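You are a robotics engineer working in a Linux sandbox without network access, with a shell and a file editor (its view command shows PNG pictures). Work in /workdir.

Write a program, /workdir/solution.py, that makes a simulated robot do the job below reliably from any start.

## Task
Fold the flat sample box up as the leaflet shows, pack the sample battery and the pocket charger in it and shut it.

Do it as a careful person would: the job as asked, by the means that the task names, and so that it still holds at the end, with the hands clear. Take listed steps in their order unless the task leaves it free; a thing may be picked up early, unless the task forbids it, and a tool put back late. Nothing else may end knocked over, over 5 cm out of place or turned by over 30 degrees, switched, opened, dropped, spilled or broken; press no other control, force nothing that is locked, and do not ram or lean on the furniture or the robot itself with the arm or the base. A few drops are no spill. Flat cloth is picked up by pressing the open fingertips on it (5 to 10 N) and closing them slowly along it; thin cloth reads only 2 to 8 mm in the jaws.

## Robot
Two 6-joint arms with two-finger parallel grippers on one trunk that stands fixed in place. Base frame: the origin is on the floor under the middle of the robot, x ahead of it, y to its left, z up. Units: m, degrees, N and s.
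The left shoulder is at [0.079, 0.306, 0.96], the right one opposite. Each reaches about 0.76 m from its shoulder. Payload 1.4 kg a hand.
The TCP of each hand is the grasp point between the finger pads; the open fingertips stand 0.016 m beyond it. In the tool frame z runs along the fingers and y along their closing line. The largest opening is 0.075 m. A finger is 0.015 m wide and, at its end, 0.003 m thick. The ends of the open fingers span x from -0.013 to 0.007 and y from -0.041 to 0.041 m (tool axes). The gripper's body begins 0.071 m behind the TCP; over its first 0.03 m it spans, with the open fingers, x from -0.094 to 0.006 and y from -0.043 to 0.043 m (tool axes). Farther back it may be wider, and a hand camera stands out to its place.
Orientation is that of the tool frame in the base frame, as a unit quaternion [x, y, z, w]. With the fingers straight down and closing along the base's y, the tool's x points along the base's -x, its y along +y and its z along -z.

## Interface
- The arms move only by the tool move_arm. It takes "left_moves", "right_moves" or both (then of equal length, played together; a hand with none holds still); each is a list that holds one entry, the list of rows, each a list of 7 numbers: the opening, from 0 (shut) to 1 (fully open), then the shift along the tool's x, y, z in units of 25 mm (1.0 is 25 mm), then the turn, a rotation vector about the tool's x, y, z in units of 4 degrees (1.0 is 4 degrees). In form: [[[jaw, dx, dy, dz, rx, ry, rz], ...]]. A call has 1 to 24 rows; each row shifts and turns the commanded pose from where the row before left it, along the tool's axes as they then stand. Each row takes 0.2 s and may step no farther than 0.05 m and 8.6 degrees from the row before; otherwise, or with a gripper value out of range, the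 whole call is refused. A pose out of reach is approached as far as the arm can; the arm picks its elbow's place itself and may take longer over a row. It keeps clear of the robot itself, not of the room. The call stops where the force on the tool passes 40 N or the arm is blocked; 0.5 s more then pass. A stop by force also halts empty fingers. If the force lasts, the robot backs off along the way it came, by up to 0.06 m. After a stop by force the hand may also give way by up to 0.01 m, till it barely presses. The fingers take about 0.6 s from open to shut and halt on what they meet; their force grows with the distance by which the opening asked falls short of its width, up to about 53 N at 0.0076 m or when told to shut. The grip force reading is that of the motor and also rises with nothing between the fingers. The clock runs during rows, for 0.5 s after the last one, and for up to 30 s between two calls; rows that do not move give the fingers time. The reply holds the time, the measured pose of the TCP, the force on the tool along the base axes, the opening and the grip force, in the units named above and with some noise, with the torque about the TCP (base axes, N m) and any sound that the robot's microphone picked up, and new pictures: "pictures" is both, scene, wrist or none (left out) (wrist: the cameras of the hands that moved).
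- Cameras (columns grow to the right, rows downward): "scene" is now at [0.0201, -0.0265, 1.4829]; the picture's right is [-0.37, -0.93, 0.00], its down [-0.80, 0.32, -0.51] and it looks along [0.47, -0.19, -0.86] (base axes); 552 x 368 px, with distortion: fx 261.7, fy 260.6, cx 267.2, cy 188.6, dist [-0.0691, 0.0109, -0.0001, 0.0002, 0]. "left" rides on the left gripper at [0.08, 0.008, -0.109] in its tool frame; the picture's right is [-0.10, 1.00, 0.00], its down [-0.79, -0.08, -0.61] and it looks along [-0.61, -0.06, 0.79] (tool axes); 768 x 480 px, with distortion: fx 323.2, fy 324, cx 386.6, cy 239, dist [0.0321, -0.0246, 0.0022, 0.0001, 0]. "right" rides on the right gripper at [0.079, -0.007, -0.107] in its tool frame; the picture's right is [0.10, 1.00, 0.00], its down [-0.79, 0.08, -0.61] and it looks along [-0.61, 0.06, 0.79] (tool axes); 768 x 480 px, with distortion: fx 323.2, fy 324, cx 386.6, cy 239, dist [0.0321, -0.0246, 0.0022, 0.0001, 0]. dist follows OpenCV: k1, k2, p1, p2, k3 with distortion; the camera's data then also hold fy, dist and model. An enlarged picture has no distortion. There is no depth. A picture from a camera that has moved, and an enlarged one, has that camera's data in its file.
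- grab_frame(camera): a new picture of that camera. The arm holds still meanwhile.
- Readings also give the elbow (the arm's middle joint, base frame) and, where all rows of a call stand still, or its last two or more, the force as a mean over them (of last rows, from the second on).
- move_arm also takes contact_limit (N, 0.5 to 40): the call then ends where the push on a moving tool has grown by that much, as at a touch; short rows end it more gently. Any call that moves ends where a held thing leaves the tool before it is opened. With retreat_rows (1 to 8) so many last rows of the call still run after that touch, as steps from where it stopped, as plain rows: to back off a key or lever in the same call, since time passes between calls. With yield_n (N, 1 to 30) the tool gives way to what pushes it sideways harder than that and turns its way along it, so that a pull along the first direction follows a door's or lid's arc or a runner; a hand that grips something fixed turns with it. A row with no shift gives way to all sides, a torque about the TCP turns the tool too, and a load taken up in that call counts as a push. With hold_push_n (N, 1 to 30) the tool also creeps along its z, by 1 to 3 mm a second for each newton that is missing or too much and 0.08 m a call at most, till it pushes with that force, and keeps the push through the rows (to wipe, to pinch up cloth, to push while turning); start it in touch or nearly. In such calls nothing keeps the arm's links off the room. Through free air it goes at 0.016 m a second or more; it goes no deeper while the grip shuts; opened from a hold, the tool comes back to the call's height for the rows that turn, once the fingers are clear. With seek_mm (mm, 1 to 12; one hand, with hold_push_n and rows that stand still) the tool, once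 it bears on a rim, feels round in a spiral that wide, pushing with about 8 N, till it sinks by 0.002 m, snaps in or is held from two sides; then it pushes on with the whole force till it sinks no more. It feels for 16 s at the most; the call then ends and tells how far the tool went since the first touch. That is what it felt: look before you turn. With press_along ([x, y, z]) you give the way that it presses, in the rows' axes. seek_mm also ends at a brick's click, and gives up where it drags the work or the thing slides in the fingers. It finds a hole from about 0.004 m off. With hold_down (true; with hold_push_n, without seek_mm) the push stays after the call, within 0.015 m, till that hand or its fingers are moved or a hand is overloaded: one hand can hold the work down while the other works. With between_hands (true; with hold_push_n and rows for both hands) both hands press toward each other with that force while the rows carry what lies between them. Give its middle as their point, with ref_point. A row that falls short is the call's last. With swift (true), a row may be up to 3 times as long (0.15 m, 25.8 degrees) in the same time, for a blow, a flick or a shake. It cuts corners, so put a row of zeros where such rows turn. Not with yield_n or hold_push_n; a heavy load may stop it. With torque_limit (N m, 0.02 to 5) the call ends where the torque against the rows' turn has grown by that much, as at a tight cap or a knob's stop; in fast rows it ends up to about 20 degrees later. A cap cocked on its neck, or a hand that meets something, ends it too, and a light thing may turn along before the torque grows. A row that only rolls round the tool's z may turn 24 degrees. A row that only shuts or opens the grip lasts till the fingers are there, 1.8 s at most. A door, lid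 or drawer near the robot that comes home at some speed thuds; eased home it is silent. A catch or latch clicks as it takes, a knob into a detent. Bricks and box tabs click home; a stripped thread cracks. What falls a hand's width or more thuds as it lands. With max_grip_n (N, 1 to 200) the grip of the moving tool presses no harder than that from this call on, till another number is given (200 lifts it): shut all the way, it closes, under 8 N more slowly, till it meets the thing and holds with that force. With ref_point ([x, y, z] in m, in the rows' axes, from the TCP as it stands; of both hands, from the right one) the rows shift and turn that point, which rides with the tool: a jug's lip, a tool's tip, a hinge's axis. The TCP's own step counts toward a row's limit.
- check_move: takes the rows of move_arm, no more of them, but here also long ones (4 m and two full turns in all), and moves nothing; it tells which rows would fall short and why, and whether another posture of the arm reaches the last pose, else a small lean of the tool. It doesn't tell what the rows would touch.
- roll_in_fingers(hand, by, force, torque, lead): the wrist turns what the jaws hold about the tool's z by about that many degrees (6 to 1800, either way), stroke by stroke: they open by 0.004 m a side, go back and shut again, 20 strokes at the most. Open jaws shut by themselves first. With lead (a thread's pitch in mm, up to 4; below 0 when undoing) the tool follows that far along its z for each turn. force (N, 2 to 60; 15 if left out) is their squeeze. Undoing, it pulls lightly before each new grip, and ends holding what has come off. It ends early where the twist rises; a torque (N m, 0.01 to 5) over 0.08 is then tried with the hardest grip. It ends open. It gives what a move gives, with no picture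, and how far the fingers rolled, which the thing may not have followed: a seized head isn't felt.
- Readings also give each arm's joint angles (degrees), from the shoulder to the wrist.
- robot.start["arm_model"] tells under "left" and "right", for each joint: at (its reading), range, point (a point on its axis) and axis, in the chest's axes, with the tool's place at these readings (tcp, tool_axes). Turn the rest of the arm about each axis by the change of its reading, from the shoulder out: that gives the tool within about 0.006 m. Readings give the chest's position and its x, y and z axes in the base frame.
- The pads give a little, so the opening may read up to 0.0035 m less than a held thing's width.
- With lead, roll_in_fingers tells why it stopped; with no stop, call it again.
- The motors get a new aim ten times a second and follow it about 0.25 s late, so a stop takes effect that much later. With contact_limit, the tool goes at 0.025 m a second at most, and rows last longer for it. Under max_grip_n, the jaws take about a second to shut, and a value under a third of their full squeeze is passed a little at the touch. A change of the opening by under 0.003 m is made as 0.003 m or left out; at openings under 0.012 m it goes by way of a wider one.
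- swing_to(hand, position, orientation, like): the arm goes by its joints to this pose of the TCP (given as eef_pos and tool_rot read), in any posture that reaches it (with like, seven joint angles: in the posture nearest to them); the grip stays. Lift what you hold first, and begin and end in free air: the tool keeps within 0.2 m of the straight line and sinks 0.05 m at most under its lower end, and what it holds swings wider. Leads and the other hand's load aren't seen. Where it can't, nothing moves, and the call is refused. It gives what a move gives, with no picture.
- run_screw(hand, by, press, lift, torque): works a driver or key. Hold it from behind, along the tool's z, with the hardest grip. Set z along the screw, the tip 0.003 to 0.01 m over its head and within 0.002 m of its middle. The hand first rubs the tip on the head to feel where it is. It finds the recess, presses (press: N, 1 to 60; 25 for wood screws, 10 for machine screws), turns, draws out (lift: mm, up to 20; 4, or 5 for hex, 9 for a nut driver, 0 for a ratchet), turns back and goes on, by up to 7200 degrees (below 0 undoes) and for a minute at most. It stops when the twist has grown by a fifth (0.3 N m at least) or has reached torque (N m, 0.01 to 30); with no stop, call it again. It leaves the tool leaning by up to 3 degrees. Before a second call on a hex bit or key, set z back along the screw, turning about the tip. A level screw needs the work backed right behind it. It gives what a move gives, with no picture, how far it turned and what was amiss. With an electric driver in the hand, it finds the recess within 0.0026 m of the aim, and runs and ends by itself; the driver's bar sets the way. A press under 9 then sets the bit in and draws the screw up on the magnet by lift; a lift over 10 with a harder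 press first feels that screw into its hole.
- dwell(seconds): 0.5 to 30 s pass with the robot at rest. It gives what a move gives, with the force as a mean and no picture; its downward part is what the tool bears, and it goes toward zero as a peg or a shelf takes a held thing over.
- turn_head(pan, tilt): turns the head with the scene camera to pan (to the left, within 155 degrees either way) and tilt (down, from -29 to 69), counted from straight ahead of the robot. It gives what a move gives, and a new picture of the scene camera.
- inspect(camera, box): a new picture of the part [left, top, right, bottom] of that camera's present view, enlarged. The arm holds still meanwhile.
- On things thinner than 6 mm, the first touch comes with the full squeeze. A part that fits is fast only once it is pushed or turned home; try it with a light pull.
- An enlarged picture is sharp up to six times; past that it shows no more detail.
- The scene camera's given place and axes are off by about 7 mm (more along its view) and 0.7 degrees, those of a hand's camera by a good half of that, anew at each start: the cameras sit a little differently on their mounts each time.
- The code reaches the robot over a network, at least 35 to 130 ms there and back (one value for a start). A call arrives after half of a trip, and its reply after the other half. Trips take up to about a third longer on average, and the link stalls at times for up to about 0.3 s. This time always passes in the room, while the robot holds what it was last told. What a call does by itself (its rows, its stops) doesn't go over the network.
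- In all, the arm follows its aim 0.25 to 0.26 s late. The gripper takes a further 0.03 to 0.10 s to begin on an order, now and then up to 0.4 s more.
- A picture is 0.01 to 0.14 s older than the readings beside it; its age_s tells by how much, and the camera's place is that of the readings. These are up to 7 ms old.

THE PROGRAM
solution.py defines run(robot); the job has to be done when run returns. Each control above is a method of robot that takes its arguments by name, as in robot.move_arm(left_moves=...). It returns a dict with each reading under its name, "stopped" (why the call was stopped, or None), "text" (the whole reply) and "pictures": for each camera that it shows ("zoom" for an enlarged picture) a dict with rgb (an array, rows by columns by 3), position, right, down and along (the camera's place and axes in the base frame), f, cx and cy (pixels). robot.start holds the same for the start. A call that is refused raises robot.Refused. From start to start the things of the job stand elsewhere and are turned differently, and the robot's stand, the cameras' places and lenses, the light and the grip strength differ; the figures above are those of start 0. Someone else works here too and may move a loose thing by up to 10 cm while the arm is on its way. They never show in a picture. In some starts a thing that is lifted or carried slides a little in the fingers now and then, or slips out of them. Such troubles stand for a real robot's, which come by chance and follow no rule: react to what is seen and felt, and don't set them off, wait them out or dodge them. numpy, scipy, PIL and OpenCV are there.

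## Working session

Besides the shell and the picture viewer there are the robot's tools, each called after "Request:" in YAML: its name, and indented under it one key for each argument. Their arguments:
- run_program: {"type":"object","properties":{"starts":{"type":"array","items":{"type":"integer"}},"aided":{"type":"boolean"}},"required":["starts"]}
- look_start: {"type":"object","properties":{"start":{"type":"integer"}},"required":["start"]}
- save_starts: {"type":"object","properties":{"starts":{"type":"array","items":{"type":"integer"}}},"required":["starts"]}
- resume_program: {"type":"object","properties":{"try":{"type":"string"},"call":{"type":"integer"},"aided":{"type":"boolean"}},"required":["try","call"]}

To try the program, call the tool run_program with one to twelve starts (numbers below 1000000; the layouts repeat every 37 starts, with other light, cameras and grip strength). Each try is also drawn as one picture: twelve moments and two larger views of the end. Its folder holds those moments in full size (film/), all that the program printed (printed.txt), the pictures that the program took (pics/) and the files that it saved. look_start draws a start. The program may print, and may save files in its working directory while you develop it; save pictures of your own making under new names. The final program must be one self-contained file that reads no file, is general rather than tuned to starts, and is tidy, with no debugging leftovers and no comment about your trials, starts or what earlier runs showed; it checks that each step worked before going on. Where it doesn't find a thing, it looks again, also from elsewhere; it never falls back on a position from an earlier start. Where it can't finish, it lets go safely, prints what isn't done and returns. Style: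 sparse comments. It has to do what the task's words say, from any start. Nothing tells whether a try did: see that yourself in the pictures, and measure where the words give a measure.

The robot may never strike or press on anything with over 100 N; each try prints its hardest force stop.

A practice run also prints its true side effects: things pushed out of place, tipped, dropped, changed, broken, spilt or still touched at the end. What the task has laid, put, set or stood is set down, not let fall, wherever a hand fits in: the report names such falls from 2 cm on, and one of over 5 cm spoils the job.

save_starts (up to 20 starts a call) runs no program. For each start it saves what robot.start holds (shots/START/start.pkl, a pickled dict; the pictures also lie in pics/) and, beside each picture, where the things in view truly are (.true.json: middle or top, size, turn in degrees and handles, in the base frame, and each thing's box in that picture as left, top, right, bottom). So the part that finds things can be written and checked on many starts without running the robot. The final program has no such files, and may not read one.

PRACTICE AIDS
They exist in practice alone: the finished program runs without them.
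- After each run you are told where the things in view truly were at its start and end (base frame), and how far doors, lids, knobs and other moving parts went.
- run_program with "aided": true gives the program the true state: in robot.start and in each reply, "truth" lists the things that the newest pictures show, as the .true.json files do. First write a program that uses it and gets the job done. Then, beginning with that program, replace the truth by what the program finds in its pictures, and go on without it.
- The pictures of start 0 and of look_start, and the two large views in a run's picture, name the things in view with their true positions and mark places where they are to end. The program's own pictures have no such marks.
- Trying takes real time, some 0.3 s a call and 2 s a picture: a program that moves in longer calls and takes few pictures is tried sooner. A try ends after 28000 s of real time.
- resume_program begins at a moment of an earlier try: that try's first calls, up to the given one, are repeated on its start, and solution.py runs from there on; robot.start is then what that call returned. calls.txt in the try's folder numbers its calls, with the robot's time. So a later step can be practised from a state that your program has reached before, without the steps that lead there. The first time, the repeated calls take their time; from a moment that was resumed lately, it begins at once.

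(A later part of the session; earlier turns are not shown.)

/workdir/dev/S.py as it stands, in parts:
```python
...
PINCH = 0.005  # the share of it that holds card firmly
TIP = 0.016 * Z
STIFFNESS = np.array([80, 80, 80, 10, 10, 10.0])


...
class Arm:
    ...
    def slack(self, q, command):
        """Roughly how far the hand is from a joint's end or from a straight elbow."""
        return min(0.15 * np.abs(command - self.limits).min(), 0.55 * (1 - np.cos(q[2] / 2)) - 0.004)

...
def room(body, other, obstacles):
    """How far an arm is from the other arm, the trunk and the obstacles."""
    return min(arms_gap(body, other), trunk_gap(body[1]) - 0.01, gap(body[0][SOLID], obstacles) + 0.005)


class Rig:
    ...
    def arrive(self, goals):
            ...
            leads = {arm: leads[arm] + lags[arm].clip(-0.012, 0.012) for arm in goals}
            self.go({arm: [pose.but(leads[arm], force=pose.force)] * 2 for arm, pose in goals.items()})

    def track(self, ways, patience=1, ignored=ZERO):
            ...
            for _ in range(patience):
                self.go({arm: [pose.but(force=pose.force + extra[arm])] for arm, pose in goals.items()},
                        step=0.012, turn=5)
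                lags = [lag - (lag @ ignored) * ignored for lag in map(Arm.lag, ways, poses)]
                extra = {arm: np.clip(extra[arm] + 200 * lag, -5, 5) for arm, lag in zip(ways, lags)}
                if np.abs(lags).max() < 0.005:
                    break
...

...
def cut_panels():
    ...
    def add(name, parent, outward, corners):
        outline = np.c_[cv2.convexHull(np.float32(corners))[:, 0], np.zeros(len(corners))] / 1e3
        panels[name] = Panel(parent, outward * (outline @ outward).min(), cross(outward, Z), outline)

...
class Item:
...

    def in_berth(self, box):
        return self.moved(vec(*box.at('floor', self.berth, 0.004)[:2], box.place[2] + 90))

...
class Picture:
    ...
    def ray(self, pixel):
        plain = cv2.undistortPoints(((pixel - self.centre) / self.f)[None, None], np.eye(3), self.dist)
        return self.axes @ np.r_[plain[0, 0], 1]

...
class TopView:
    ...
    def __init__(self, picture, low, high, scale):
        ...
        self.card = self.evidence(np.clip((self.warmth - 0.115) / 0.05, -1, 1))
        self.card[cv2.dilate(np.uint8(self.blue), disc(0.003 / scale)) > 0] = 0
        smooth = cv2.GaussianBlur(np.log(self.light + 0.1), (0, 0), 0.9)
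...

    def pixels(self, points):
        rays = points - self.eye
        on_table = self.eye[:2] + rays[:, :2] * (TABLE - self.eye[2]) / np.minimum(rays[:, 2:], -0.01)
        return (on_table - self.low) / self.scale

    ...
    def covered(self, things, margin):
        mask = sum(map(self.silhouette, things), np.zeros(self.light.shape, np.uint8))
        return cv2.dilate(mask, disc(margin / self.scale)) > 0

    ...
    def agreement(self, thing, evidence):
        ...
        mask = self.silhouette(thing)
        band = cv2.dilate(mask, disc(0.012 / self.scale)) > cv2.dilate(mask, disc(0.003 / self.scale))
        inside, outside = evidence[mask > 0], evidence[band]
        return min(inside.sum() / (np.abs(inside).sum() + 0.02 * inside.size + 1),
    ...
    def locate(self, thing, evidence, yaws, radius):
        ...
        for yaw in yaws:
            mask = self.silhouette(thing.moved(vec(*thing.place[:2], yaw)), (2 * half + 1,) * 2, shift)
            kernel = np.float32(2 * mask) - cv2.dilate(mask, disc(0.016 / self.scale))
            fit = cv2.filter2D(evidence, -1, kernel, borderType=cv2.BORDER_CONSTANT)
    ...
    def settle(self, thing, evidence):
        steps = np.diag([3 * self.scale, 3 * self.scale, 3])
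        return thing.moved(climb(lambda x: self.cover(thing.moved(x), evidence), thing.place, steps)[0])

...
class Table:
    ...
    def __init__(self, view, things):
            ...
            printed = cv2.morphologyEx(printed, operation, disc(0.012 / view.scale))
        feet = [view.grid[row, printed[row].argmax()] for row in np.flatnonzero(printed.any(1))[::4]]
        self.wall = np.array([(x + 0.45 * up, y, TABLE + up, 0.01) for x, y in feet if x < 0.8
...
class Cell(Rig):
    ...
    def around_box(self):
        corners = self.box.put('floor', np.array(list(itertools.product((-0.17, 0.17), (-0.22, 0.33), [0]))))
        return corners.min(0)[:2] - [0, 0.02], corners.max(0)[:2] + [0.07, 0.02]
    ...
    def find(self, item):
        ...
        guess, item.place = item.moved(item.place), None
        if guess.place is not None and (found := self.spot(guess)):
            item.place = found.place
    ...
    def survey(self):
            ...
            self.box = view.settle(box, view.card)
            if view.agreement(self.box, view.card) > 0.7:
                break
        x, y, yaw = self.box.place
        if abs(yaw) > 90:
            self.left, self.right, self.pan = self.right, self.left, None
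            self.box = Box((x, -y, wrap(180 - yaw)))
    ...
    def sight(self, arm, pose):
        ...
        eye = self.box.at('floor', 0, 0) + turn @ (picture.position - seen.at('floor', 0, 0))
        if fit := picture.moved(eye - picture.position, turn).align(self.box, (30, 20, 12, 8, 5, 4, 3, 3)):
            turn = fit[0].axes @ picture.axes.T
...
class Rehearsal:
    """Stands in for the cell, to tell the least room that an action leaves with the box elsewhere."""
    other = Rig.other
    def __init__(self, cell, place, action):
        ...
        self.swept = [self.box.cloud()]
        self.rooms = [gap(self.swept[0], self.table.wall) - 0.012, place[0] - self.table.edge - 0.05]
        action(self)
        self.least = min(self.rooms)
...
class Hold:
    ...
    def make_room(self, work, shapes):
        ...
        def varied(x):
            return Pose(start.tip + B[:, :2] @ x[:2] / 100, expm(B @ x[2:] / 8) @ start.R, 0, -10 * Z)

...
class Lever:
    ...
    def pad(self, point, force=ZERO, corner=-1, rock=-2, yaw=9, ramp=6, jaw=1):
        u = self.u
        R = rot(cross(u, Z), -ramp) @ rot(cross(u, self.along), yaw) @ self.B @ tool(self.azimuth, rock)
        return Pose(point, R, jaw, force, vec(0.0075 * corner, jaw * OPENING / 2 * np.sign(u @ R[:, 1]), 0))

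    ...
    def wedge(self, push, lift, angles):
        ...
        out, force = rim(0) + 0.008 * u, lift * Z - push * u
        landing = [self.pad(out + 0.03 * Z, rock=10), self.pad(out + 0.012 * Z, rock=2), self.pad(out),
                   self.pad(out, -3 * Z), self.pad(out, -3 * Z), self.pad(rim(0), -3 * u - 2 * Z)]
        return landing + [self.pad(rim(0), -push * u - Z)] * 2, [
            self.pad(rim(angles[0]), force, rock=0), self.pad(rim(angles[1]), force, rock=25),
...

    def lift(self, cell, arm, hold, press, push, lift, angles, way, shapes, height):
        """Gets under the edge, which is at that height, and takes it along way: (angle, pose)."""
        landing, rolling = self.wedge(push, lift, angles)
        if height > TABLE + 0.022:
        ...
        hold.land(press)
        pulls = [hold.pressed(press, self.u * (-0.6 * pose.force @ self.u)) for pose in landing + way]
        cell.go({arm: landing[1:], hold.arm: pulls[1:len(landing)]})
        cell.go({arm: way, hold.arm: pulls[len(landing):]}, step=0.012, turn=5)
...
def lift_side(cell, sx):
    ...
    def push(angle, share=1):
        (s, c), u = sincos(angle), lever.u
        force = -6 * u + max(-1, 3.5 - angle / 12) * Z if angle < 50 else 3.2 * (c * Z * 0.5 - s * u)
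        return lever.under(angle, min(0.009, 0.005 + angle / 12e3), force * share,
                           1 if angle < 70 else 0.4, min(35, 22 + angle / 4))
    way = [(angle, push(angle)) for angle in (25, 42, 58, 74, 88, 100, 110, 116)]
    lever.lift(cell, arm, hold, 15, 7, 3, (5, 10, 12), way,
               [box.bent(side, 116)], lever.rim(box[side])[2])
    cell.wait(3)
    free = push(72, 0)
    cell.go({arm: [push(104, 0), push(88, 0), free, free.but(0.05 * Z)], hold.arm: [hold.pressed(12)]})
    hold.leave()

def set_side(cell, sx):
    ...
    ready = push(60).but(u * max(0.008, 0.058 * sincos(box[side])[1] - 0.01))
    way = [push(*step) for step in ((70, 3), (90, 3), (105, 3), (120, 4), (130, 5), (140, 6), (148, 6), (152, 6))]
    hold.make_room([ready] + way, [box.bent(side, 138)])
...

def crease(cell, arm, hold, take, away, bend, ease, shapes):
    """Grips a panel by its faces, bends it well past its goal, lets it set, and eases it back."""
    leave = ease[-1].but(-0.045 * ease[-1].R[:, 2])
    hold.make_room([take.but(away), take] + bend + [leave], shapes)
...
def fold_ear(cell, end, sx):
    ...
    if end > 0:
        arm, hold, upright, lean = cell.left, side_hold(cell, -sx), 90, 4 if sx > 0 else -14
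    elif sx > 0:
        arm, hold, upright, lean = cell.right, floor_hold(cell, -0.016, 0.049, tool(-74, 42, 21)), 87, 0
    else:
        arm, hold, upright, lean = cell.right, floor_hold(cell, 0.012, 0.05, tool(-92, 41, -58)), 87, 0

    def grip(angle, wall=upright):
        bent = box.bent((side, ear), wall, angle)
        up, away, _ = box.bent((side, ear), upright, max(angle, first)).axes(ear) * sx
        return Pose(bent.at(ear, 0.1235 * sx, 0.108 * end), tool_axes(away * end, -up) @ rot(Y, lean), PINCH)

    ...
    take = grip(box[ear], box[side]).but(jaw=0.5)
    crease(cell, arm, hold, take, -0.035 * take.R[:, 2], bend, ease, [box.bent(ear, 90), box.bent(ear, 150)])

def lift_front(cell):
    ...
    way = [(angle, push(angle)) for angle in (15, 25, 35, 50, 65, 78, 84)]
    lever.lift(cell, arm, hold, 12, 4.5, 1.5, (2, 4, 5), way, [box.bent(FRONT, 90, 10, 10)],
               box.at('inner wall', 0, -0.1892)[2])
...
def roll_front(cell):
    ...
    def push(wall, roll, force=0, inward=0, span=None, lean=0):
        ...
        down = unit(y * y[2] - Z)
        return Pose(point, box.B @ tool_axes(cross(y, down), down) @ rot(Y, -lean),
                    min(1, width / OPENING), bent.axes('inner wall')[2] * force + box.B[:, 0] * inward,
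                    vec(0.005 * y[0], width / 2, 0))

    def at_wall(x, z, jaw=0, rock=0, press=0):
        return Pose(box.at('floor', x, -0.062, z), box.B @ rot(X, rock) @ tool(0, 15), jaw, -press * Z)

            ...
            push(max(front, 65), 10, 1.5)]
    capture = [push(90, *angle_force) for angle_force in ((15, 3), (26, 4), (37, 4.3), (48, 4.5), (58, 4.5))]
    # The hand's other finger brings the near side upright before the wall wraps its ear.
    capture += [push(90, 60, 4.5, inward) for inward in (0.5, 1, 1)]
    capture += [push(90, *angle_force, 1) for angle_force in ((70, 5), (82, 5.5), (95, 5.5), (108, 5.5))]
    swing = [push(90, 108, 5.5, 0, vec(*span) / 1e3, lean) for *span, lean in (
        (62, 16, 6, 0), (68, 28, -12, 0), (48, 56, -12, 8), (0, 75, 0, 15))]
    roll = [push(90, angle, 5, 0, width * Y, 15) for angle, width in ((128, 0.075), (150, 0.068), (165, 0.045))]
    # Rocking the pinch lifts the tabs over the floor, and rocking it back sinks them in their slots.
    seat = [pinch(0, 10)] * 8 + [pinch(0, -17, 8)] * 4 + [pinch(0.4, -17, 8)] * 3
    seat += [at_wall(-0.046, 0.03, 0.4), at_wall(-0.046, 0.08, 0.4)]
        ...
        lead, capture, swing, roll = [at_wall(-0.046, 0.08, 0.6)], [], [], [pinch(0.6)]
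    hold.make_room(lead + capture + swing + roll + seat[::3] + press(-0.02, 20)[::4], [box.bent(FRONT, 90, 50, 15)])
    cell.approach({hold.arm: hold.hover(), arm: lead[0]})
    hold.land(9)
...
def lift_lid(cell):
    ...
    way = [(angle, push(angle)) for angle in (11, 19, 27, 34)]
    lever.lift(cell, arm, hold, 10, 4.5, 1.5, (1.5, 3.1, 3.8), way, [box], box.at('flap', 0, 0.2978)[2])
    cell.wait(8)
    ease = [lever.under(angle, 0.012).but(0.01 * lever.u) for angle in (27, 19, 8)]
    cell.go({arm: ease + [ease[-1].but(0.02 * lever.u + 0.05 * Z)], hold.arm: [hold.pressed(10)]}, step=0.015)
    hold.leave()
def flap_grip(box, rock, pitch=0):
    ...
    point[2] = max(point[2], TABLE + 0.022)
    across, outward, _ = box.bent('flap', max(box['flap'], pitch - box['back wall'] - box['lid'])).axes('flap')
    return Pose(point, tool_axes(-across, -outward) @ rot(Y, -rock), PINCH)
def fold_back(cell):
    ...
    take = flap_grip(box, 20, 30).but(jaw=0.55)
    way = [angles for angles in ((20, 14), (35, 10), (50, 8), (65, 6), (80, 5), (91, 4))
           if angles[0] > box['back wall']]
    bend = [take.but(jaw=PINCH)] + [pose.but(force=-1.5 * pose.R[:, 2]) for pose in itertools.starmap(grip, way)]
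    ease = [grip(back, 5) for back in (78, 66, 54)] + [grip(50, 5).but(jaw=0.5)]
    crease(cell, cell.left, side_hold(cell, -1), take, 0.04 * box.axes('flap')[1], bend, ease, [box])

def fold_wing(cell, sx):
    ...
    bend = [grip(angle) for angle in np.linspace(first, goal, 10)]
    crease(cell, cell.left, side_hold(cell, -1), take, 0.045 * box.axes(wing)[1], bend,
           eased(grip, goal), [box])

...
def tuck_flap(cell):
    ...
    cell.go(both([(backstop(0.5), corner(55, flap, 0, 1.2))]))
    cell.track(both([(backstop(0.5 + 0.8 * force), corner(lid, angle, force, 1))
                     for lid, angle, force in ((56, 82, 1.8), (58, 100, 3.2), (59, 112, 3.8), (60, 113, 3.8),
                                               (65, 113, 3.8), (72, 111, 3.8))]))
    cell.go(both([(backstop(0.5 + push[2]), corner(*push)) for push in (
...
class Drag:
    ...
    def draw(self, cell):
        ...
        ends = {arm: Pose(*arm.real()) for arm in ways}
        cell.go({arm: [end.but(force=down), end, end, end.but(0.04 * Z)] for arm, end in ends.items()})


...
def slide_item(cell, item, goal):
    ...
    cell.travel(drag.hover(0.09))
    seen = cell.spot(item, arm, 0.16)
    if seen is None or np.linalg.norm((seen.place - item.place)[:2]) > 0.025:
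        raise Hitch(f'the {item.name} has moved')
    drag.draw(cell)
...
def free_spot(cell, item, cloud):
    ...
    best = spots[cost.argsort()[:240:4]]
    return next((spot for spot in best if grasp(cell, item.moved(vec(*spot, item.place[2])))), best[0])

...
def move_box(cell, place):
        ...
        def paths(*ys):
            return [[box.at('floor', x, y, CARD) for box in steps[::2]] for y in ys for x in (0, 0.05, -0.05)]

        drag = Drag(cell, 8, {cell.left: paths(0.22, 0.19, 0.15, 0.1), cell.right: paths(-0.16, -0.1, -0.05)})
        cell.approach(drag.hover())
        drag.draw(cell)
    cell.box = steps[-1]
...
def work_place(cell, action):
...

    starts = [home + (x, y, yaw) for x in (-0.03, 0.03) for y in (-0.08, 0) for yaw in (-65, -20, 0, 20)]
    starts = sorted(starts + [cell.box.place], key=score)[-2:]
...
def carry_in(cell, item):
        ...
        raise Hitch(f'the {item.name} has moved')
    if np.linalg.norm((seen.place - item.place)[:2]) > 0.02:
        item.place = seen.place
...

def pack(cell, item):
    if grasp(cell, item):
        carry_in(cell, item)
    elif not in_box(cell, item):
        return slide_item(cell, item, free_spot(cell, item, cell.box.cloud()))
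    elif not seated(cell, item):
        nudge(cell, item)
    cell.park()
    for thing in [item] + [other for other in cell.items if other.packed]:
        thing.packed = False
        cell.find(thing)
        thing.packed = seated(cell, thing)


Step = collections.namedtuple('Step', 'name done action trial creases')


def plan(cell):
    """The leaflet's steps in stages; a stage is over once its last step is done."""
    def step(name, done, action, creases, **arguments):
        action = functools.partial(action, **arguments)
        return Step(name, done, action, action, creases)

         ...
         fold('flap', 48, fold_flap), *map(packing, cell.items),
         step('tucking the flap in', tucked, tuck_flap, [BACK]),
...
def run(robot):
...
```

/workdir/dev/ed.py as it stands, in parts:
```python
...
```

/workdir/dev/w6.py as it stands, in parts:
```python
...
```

```bash
cd /workdir && python3 - <<'P'
exec(open('dev/ed.py').read())
sub('dev/mock.py',"    rows=s.rows(ways,step,turn); w=who();","    rows=s.rows(ways,step,turn); W.h=getattr(W,'h',0)+sum(np.abs([r[0] for r in v]).sum() for v in rows.values()); w=who();")
sub('dev/mock.py',"t {W.t:.0f} cpu","t {W.t:.0f} h {W.h:.4f} cpu")
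P
rm -rf /tmp/mk; mkdir /tmp/mk; cp dev/mock.py dev/off.py dev/S.py /tmp/mk/; sed -i "s#/workdir/dev#/tmp/mk#" /tmp/mk/off.py; (cd /tmp/mk && OMP_NUM_THREADS=1 python3 mock.py 17 > /tmp/h0.txt 2>&1 &) 
cat > dev/w7.py <<'P'
exec(open('/workdir/dev/ed.py').read())
A,B,C,D,E,F,G='a_arm b_rig c_box d_sight e_cell f_folds g_job'.split()
sub(A,"""        return min(0.15 * np.abs(command - self.limits).min(), 0.55 * (1 - np.cos(q[2] / 2)) - 0.004)""",
"""        stretch = 0.55 * (1 - np.cos(q[2] / 2)) - 0.004
        return min(0.15 * np.abs(command - self.limits).min(), stretch)""")
sub(B,"""    return min(arms_gap(body, other), trunk_gap(body[1]) - 0.01, gap(body[0][SOLID], obstacles) + 0.005)""",
"""    return min(arms_gap(body, other), trunk_gap(body[1]) - 0.01,
               gap(body[0][SOLID], obstacles) + 0.005)""")
sub(B,"""            self.go({arm: [pose.but(leads[arm], force=pose.force)] * 2 for arm, pose in goals.items()})""",
"""            self.go({arm: [pose.but(leads[arm], force=pose.force)] * 2
                     for arm, pose in goals.items()})""")
sub(B,"""                self.go({arm: [pose.but(force=pose.force + extra[arm])] for arm, pose in goals.items()},
                        step=0.012, turn=5)
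                lags = [lag - (lag @ ignored) * ignored for lag in map(Arm.lag, ways, poses)]
                extra = {arm: np.clip(extra[arm] + 200 * lag, -5, 5) for arm, lag in zip(ways, lags)}""",
"""                self.go({arm: [pose.but(force=pose.force + extra[arm])]
                         for arm, pose in goals.items()}, **GENTLY)
                lags = [lag - (lag @ ignored) * ignored for lag in map(Arm.lag, ways, poses)]
                for arm, lag in zip(ways, lags):
                    extra[arm] = np.clip(extra[arm] + 200 * lag, -5, 5)""")
sub(A,"""TIP = 0.016 * Z
""","""TIP = 0.016 * Z
GENTLY = {'step': 0.012, 'turn': 5}
""")
sub(C,"""        panels[name] = Panel(parent, outward * (outline @ outward).min(), cross(outward, Z), outline)""",
"""        hinge = outward * (outline @ outward).min()
        panels[name] = Panel(parent, hinge, cross(outward, Z), outline)""")
sub(D,"""        plain = cv2.undistortPoints(((pixel - self.centre) / self.f)[None, None], np.eye(3), self.dist)
        return self.axes @ np.r_[plain[0, 0], 1]""",
"""        distorted = ((pixel - self.centre) / self.f)[None, None]
        return self.axes @ np.r_[cv2.undistortPoints(distorted, np.eye(3), self.dist)[0, 0], 1]""")
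sub(D,"""        on_table = self.eye[:2] + rays[:, :2] * (TABLE - self.eye[2]) / np.minimum(rays[:, 2:], -0.01)
        return (on_table - self.low) / self.scale""",
"""        reach = (TABLE - self.eye[2]) / np.minimum(rays[:, 2:], -0.01)
        return (self.eye[:2] + rays[:, :2] * reach - self.low) / self.scale""")
sub(D,"""        band = cv2.dilate(mask, disc(0.012 / self.scale)) > cv2.dilate(mask, disc(0.003 / self.scale))
        inside, outside = evidence[mask > 0], evidence[band]""",
"""        band = self.grown(mask, 0.012) > self.grown(mask, 0.003)
        inside, outside = evidence[mask > 0], evidence[band]""")
sub(D,"""        self.card[cv2.dilate(np.uint8(self.blue), disc(0.003 / scale)) > 0] = 0""",
"""        self.card[self.grown(np.uint8(self.blue), 0.003) > 0] = 0""")
sub(D,"""    def pixels(self, points):""","""    def grown(self, mask, margin):
        return cv2.dilate(mask, disc(margin / self.scale))

    def pixels(self, points):""")
sub(D,"return cv2.dilate(mask, disc(margin / self.scale)) > 0","return self.grown(mask, margin) > 0")
sub(D,"""            mask = self.silhouette(thing.moved(vec(*thing.place[:2], yaw)), (2 * half + 1,) * 2, shift)
            kernel = np.float32(2 * mask) - cv2.dilate(mask, disc(0.016 / self.scale))""",
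"""            turned = thing.moved(vec(*thing.place[:2], yaw))
            mask = self.silhouette(turned, (2 * half + 1,) * 2, shift)
            kernel = np.float32(2 * mask) - self.grown(mask, 0.016)""")
sub(D,"""        return thing.moved(climb(lambda x: self.cover(thing.moved(x), evidence), thing.place, steps)[0])""",
"""        place = climb(lambda x: self.cover(thing.moved(x), evidence), thing.place, steps)[0]
        return thing.moved(place)""")
sub(D,"""        feet = [view.grid[row, printed[row].argmax()] for row in np.flatnonzero(printed.any(1))[::4]]""",
"""        rows = np.flatnonzero(printed.any(1))[::4]
        feet = view.grid[rows, printed[rows].argmax(1)]""")
sub(E,"""        corners = self.box.put('floor', np.array(list(itertools.product((-0.17, 0.17), (-0.22, 0.33), [0]))))""",
"""        corners = np.array([self.box.at('floor', x, y)
                            for x in (-0.17, 0.17) for y in (-0.22, 0.33)])""")
sub(E,"""        if fit := picture.moved(eye - picture.position, turn).align(self.box, (30, 20, 12, 8, 5, 4, 3, 3)):""",
"""        guess = picture.moved(eye - picture.position, turn)
        if fit := guess.align(self.box, (30, 20, 12, 8, 5, 4, 3, 3)):""")
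sub(E,'''"""Stands in for the cell, to tell the least room that an action leaves with the box elsewhere."""''',
'''"""Stands in for the cell, to tell the least room that an action has with the box at a place."""''')
sub(E,"""        self.rooms = [gap(self.swept[0], self.table.wall) - 0.012, place[0] - self.table.edge - 0.05]""",
"""        self.rooms = [gap(self.swept[0], self.table.wall) - 0.012,
                      place[0] - self.table.edge - 0.05]""")
sub(F,"""            return Pose(start.tip + B[:, :2] @ x[:2] / 100, expm(B @ x[2:] / 8) @ start.R, 0, -10 * Z)""",
"""            shift, turn = B[:, :2] @ x[:2] / 100, expm(B @ x[2:] / 8)
            return Pose(start.tip + shift, turn @ start.R, 0, -10 * Z)""")
sub(F,"""        R = rot(cross(u, Z), -ramp) @ rot(cross(u, self.along), yaw) @ self.B @ tool(self.azimuth, rock)
        return Pose(point, R, jaw, force, vec(0.0075 * corner, jaw * OPENING / 2 * np.sign(u @ R[:, 1]), 0))""",
"""        lean = rot(cross(u, Z), -ramp) @ rot(cross(u, self.along), yaw)
        R = lean @ self.B @ tool(self.azimuth, rock)
        at = vec(0.0075 * corner, jaw * OPENING / 2 * np.sign(u @ R[:, 1]), 0)
        return Pose(point, R, jaw, force, at)""")
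sub(F,"""        landing = [self.pad(out + 0.03 * Z, rock=10), self.pad(out + 0.012 * Z, rock=2), self.pad(out),
                   self.pad(out, -3 * Z), self.pad(out, -3 * Z), self.pad(rim(0), -3 * u - 2 * Z)]""",
"""        landing = [self.pad(out + 0.03 * Z, rock=10), self.pad(out + 0.012 * Z, rock=2),
                   self.pad(out), self.pad(out, -3 * Z), self.pad(out, -3 * Z),
                   self.pad(rim(0), -3 * u - 2 * Z)]""")
sub(F,"""        pulls = [hold.pressed(press, self.u * (-0.6 * pose.force @ self.u)) for pose in landing + way]""",
"""        pulls = [hold.pressed(press, self.u * (-0.6 * pose.force @ self.u))
                 for pose in landing + way]""")
sub(F,"""        force = -6 * u + max(-1, 3.5 - angle / 12) * Z if angle < 50 else 3.2 * (c * Z * 0.5 - s * u)
""","""        if angle < 50:
            force = -6 * u + max(-1, 3.5 - angle / 12) * Z
        else:
            force = 3.2 * (c * Z * 0.5 - s * u)
""")
sub(F,"""    cell.go({arm: [push(104, 0), push(88, 0), free, free.but(0.05 * Z)], hold.arm: [hold.pressed(12)]})""",
"""    cell.go({arm: [push(104, 0), push(88, 0), free, free.but(0.05 * Z)],
             hold.arm: [hold.pressed(12)]})""")
sub(F,"""    way = [push(*step) for step in ((70, 3), (90, 3), (105, 3), (120, 4), (130, 5), (140, 6), (148, 6), (152, 6))]""",
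"""    way = list(map(push, (70, 90, 105, 120, 130, 140, 148, 152), (3, 3, 3, 4, 5, 6, 6, 6)))""")
sub(F,"""        arm, hold, upright, lean = cell.left, side_hold(cell, -sx), 90, 4 if sx > 0 else -14
    elif sx > 0:
        arm, hold, upright, lean = cell.right, floor_hold(cell, -0.016, 0.049, tool(-74, 42, 21)), 87, 0
    else:
        arm, hold, upright, lean = cell.right, floor_hold(cell, 0.012, 0.05, tool(-92, 41, -58)), 87, 0
""","""        hold, upright, lean = side_hold(cell, -sx), 90, 4 if sx > 0 else -14
    elif sx > 0:
        hold, upright, lean = floor_hold(cell, -0.016, 0.049, tool(-74, 42, 21)), 87, 0
    else:
        hold, upright, lean = floor_hold(cell, 0.012, 0.05, tool(-92, 41, -58)), 87, 0
""")
sub(F,"""        bent = box.bent((side, ear), wall, angle)
        up, away, _ = box.bent((side, ear), upright, max(angle, first)).axes(ear) * sx
        return Pose(bent.at(ear, 0.1235 * sx, 0.108 * end), tool_axes(away * end, -up) @ rot(Y, lean), PINCH)""",
"""        point = box.bent((side, ear), wall, angle).at(ear, 0.1235 * sx, 0.108 * end)
        up, away, _ = box.bent((side, ear), upright, max(angle, first)).axes(ear) * sx
        return Pose(point, tool_axes(away * end, -up) @ rot(Y, lean), PINCH)""")
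sub(F,"""    crease(cell, arm, hold, take, -0.035 * take.R[:, 2], bend, ease, [box.bent(ear, 90), box.bent(ear, 150)])""",
"""    crease(hold, take, -0.035 * take.R[:, 2], bend, ease, [box.bent(ear, 90), box.bent(ear, 150)])""")
sub(F,'''def crease(cell, arm, hold, take, away, bend, ease, shapes):
    """Grips a panel by its faces, bends it well past its goal, lets it set, and eases it back."""
''','''def crease(hold, take, away, bend, ease, shapes):
    """Grips a panel by its faces, bends it well past its goal, lets it set, and eases it back."""
    cell, arm = hold.cell, hold.cell.other(hold.arm)
''')
s=open('/workdir/src/f_folds.py').read()
s=s.replace("""    crease(cell, cell.left, side_hold(cell, -1), take, 0.045 * box.axes(wing)[1], bend,
           eased(grip, goal), [box])""","""    crease(side_hold(cell, -1), take, 0.045 * box.axes(wing)[1], bend, eased(grip, goal), [box])""")
s=s.replace("crease(cell, cell.left, side_hold","crease(side_hold").replace("step=0.012, turn=5","**GENTLY")
open('/workdir/src/f_folds.py','w').write(s)
sub(F,"""        return Pose(point, box.B @ tool_axes(cross(y, down), down) @ rot(Y, -lean),
                    min(1, width / OPENING), bent.axes('inner wall')[2] * force + box.B[:, 0] * inward,
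                    vec(0.005 * y[0], width / 2, 0))""",
"""        force = bent.axes('inner wall')[2] * force + box.B[:, 0] * inward
        return Pose(point, box.B @ tool_axes(cross(y, down), down) @ rot(Y, -lean),
                    min(1, width / OPENING), force, vec(0.005 * y[0], width / 2, 0))""")
sub(F,"""        return Pose(box.at('floor', x, -0.062, z), box.B @ rot(X, rock) @ tool(0, 15), jaw, -press * Z)""",
"""        R = box.B @ rot(X, rock) @ tool(0, 15)
        return Pose(box.at('floor', x, -0.062, z), R, jaw, -press * Z)""")
sub(F,"[push(90, *angle_force) for angle_force in ((15, 3),","[push(90, *stage) for stage in ((15, 3),")
sub(F,"[push(90, *angle_force, 1) for angle_force in ((70, 5),","[push(90, *stage, 1) for stage in ((70, 5),")
sub(F,"""    roll = [push(90, angle, 5, 0, width * Y, 15) for angle, width in ((128, 0.075), (150, 0.068), (165, 0.045))]
    # Rocking the pinch lifts the tabs over the floor, and rocking it back sinks them in their slots.""",
"""    roll = [push(90, angle, 5, 0, width * Y, 15)
            for angle, width in ((128, 0.075), (150, 0.068), (165, 0.045))]
    # Rocking the pinch lifts the tabs over the floor; rocking it back sinks them in their slots.""")
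sub(F,"""    hold.make_room(lead + capture + swing + roll + seat[::3] + press(-0.02, 20)[::4], [box.bent(FRONT, 90, 50, 15)])""",
"""    hold.make_room(lead + capture + swing + roll + seat[::3] + press(-0.02, 20)[::4],
                   [box.bent(FRONT, 90, 50, 15)])""")
sub(F,"""    lever.lift(cell, arm, hold, 10, 4.5, 1.5, (1.5, 3.1, 3.8), way, [box], box.at('flap', 0, 0.2978)[2])""",
"""    lever.lift(hold, 10, 4.5, 1.5, (1.5, 3.1, 3.8), way, [box], box.at('flap', 0, 0.2978)[2])""")
sub(F,"""    lever.lift(cell, arm, hold, 15, 7, 3, (5, 10, 12), way,
               [box.bent(side, 116)], lever.rim(box[side])[2])""",
"""    lever.lift(hold, 15, 7, 3, (5, 10, 12), way, [box.bent(side, 116)], lever.rim(box[side])[2])""")
sub(F,"lever.lift(cell, arm, hold, 12,","lever.lift(hold, 12,")
sub(F,'''    def lift(self, cell, arm, hold, press, push, lift, angles, way, shapes, height):
        """Gets under the edge, which is at that height, and takes it along way: (angle, pose)."""
''','''    def lift(self, hold, press, push, lift, angles, way, shapes, height):
        """Gets under the edge, which is at that height, and takes it along way: (angle, pose)."""
        cell, arm = hold.cell, hold.cell.other(hold.arm)
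''')
sub(F,"""    cell.go({arm: ease + [ease[-1].but(0.02 * lever.u + 0.05 * Z)], hold.arm: [hold.pressed(10)]}, step=0.015)""",
"""    ease.append(ease[-1].but(0.02 * lever.u + 0.05 * Z))
    cell.go({arm: ease, hold.arm: [hold.pressed(10)]}, step=0.015)""")
sub(F,"""    across, outward, _ = box.bent('flap', max(box['flap'], pitch - box['back wall'] - box['lid'])).axes('flap')""",
"""    angle = max(box['flap'], pitch - box['back wall'] - box['lid'])
    across, outward, _ = box.bent('flap', angle).axes('flap')""")
sub(F,"""    way = [angles for angles in ((20, 14), (35, 10), (50, 8), (65, 6), (80, 5), (91, 4))
           if angles[0] > box['back wall']]
    bend = [take.but(jaw=PINCH)] + [pose.but(force=-1.5 * pose.R[:, 2]) for pose in itertools.starmap(grip, way)]""",
"""    way = [grip(back, lid) for back, lid in ((20, 14), (35, 10), (50, 8), (65, 6), (80, 5), (91, 4))
           if back > box['back wall']]
    bend = [take.but(jaw=PINCH)] + [pose.but(force=-1.5 * pose.R[:, 2]) for pose in way]""")
sub(F,"""    cell.track(both([(backstop(0.5 + 0.8 * force), corner(lid, angle, force, 1))
                     for lid, angle, force in ((56, 82, 1.8), (58, 100, 3.2), (59, 112, 3.8), (60, 113, 3.8),
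                                               (65, 113, 3.8), (72, 111, 3.8))]))""",
"""    cell.track(both([(backstop(0.5 + 0.8 * push[2]), corner(*push, 1)) for push in (
        (56, 82, 1.8), (58, 100, 3.2), (59, 112, 3.8), (60, 113, 3.8), (65, 113, 3.8),
        (72, 111, 3.8))]))""")
sub(G,"""        cell.go({arm: [end.but(force=down), end, end, end.but(0.04 * Z)] for arm, end in ends.items()})""",
"""        cell.go({arm: [end.but(force=down), end, end, end.but(0.04 * Z)]
                 for arm, end in ends.items()})""")
sub(G,"""    return next((spot for spot in best if grasp(cell, item.moved(vec(*spot, item.place[2])))), best[0])""",
"""    graspable = (spot for spot in best if grasp(cell, item.moved(vec(*spot, item.place[2]))))
    return next(graspable, best[0])""")
sub(G,"""            return [[box.at('floor', x, y, CARD) for box in steps[::2]] for y in ys for x in (0, 0.05, -0.05)]

        drag = Drag(cell, 8, {cell.left: paths(0.22, 0.19, 0.15, 0.1), cell.right: paths(-0.16, -0.1, -0.05)})""",
"""            return [[box.at('floor', x, y, CARD) for box in steps[::2]]
                    for y in ys for x in (0, 0.05, -0.05)]

        drag = Drag(cell, 8, {cell.left: paths(0.22, 0.19, 0.15, 0.1),
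                              cell.right: paths(-0.16, -0.1, -0.05)})""")
sub(G,"""    starts = [home + (x, y, yaw) for x in (-0.03, 0.03) for y in (-0.08, 0) for yaw in (-65, -20, 0, 20)]""",
"""    starts = [home + off for off in itertools.product((-0.03, 0.03), (-0.08, 0), (-65, -20, 0, 20))]""")
sub(G,"""    print('Not done: ' + ', '.join(undone) + '.' if undone else 'The box is folded, packed and shut.')""",
"""    print(f'Not done: {", ".join(undone)}.' if undone else 'The box is folded, packed and shut.')""")
P
python3 dev/w7.py && ./build && awk 'length>100 {print FILENAME":"FNR": "$0}' src/*.py; cd dev && OMP_NUM_THREADS=1 python3 mock.py 17; cat /tmp/h0.txt; nproc
```

```text
17: box [ 0.475 -0.108 -2.   ] edge 0.314 foot 0.75 moves 7 slides 2 t 943 h 8875.8053 cpu 70 ok
2
```

```bash
sleep 20; cat /tmp/h0.txt; cd /workdir; grep -n "arm" src/f_folds.py | sed -n '1,200p' | grep -nE "box, arm" 
```

```text
17: box [ 0.475 -0.108 -2.   ] edge 0.314 foot 0.75 moves 7 slides 2 t 943 h 8875.8053 cpu 70 ok
15:118:    box, arm, side, hold = cell.box, cell.right, part('side', sx), side_holder(cell, sx)
18:141:    box, arm, side, hold = cell.box, cell.right, part('side', sx), side_holder(cell, sx)
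29:207:    box, arm, hold = cell.box, cell.right, floor_hold(cell, 0, 0.025, tool(-90, 46, -65))
31:229:    box, arm = cell.box, cell.right
42:300:    box, arm, hold = cell.box, cell.left, side_hold(cell, -1)
```

```bash
cd /workdir && cat > dev/w8.py <<'P'
exec(open('/workdir/dev/ed.py').read())
A,B,C,D,E,F,G='a_arm b_rig c_box d_sight e_cell f_folds g_job'.split()
sub(C,"""    def in_berth(self, box):""","""    def near(self, other, distance):
        return other is not None and np.linalg.norm((other.place - self.place)[:2]) < distance

    def in_berth(self, box):""")
sub(E,"""        if guess.place is not None and (found := self.spot(guess)):""",
"""        if guess.place is not None and guess.near(found := self.spot(guess), 0.03):""")
sub(E,"""            if view.agreement(self.box, view.card) > 0.7:
                break
""","""            if view.agreement(self.box, view.card) > 0.7:
                break
        else:
            raise Hitch('the flat box is not to be seen')
""")
sub(G,"""    seen = cell.spot(item, arm, 0.16)
    if seen is None or np.linalg.norm((seen.place - item.place)[:2]) > 0.025:
""","""    if not item.near(cell.spot(item, arm, 0.16), 0.025):
""")
sub(G,"""    if np.linalg.norm((seen.place - item.place)[:2]) > 0.02:""","""    if not item.near(seen, 0.02):""")
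swap(G,'pack','''
def pack(cell, item):
    if grasp(cell, item):
        carry_in(cell, item)
    elif in_box(cell, item):
        nudge(cell, item)
    else:
        return slide_item(cell, item, free_spot(cell, item, cell.box.cloud()))
    cell.park()
    cell.see()
    for thing in cell.items:
        if thing.packed:
            thing.place, thing.packed = thing.in_berth(cell.box).place, False
        cell.find(thing)
        thing.packed = seated(cell, thing)


def try_tuck(rehearsal):
    """The box stays where it is shut, so it should stand wholly on the table there."""
    tuck_flap(rehearsal)
    rehearsal.rooms.append(rehearsal.box.place[0] - rehearsal.table.edge - 0.082)
''')
sub(G,"step('tucking the flap in', tucked, tuck_flap, [BACK]),","Step('tucking the flap in', tucked, tuck_flap, try_tuck, [BACK]),")
sub(G,"""        except Hitch as hitch:
            print('Hitch:', hitch)""","""        except (Hitch, ArithmeticError, LookupError, ValueError, cv2.error) as hitch:
            print('Hitch:', hitch)""")
P
python3 dev/w8.py && ./build && cd dev && cat > y1.py <<'P'
from off import *
cell=state('066_start17',max(k for k in pickle.load(open('/workdir/runs/066_start17/states.pkl','rb')) if k<495))
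print(cell.box.place,cell.box.angles['lid'],cell.table.edge)
w0=cell.table.wall.copy(); e0=cell.table.edge
for e in (0.314,0.34,0.365,0.38):
    cell.table.edge=e; cell.table.wall=w0+(e-e0,0,0,0)
    p=work_place(cell,try_tuck); print(e,p,Rehearsal(cell,p,try_tuck).least,Rehearsal(cell,p,tuck_flap).least,Rehearsal(cell,p,press_lid).least)
P
OMP_NUM_THREADS=1 python3 y1.py
```

```text
[  0.428  -0.049 -65.375] 21.75 0.31600000000000017
0.314 [ 0.41  -0.048  0.   ] 0.010956685259242697 0.010956685259242697 0.04600000000000003
0.34 [ 0.435 -0.048  7.5  ] 0.01073468796318879 0.01073468796318879 0.045000000000000026
0.365 [ 0.46  -0.048 15.   ] 0.010202373693581296 0.010202373693581296 0.04500000000000008
0.38 [ 0.47  -0.048  7.5  ] 0.008000000000000076 0.008240552375221801 0.04000000000000008
```

```bash
cd /workdir && ./build ""
```

```text
(no output)
```

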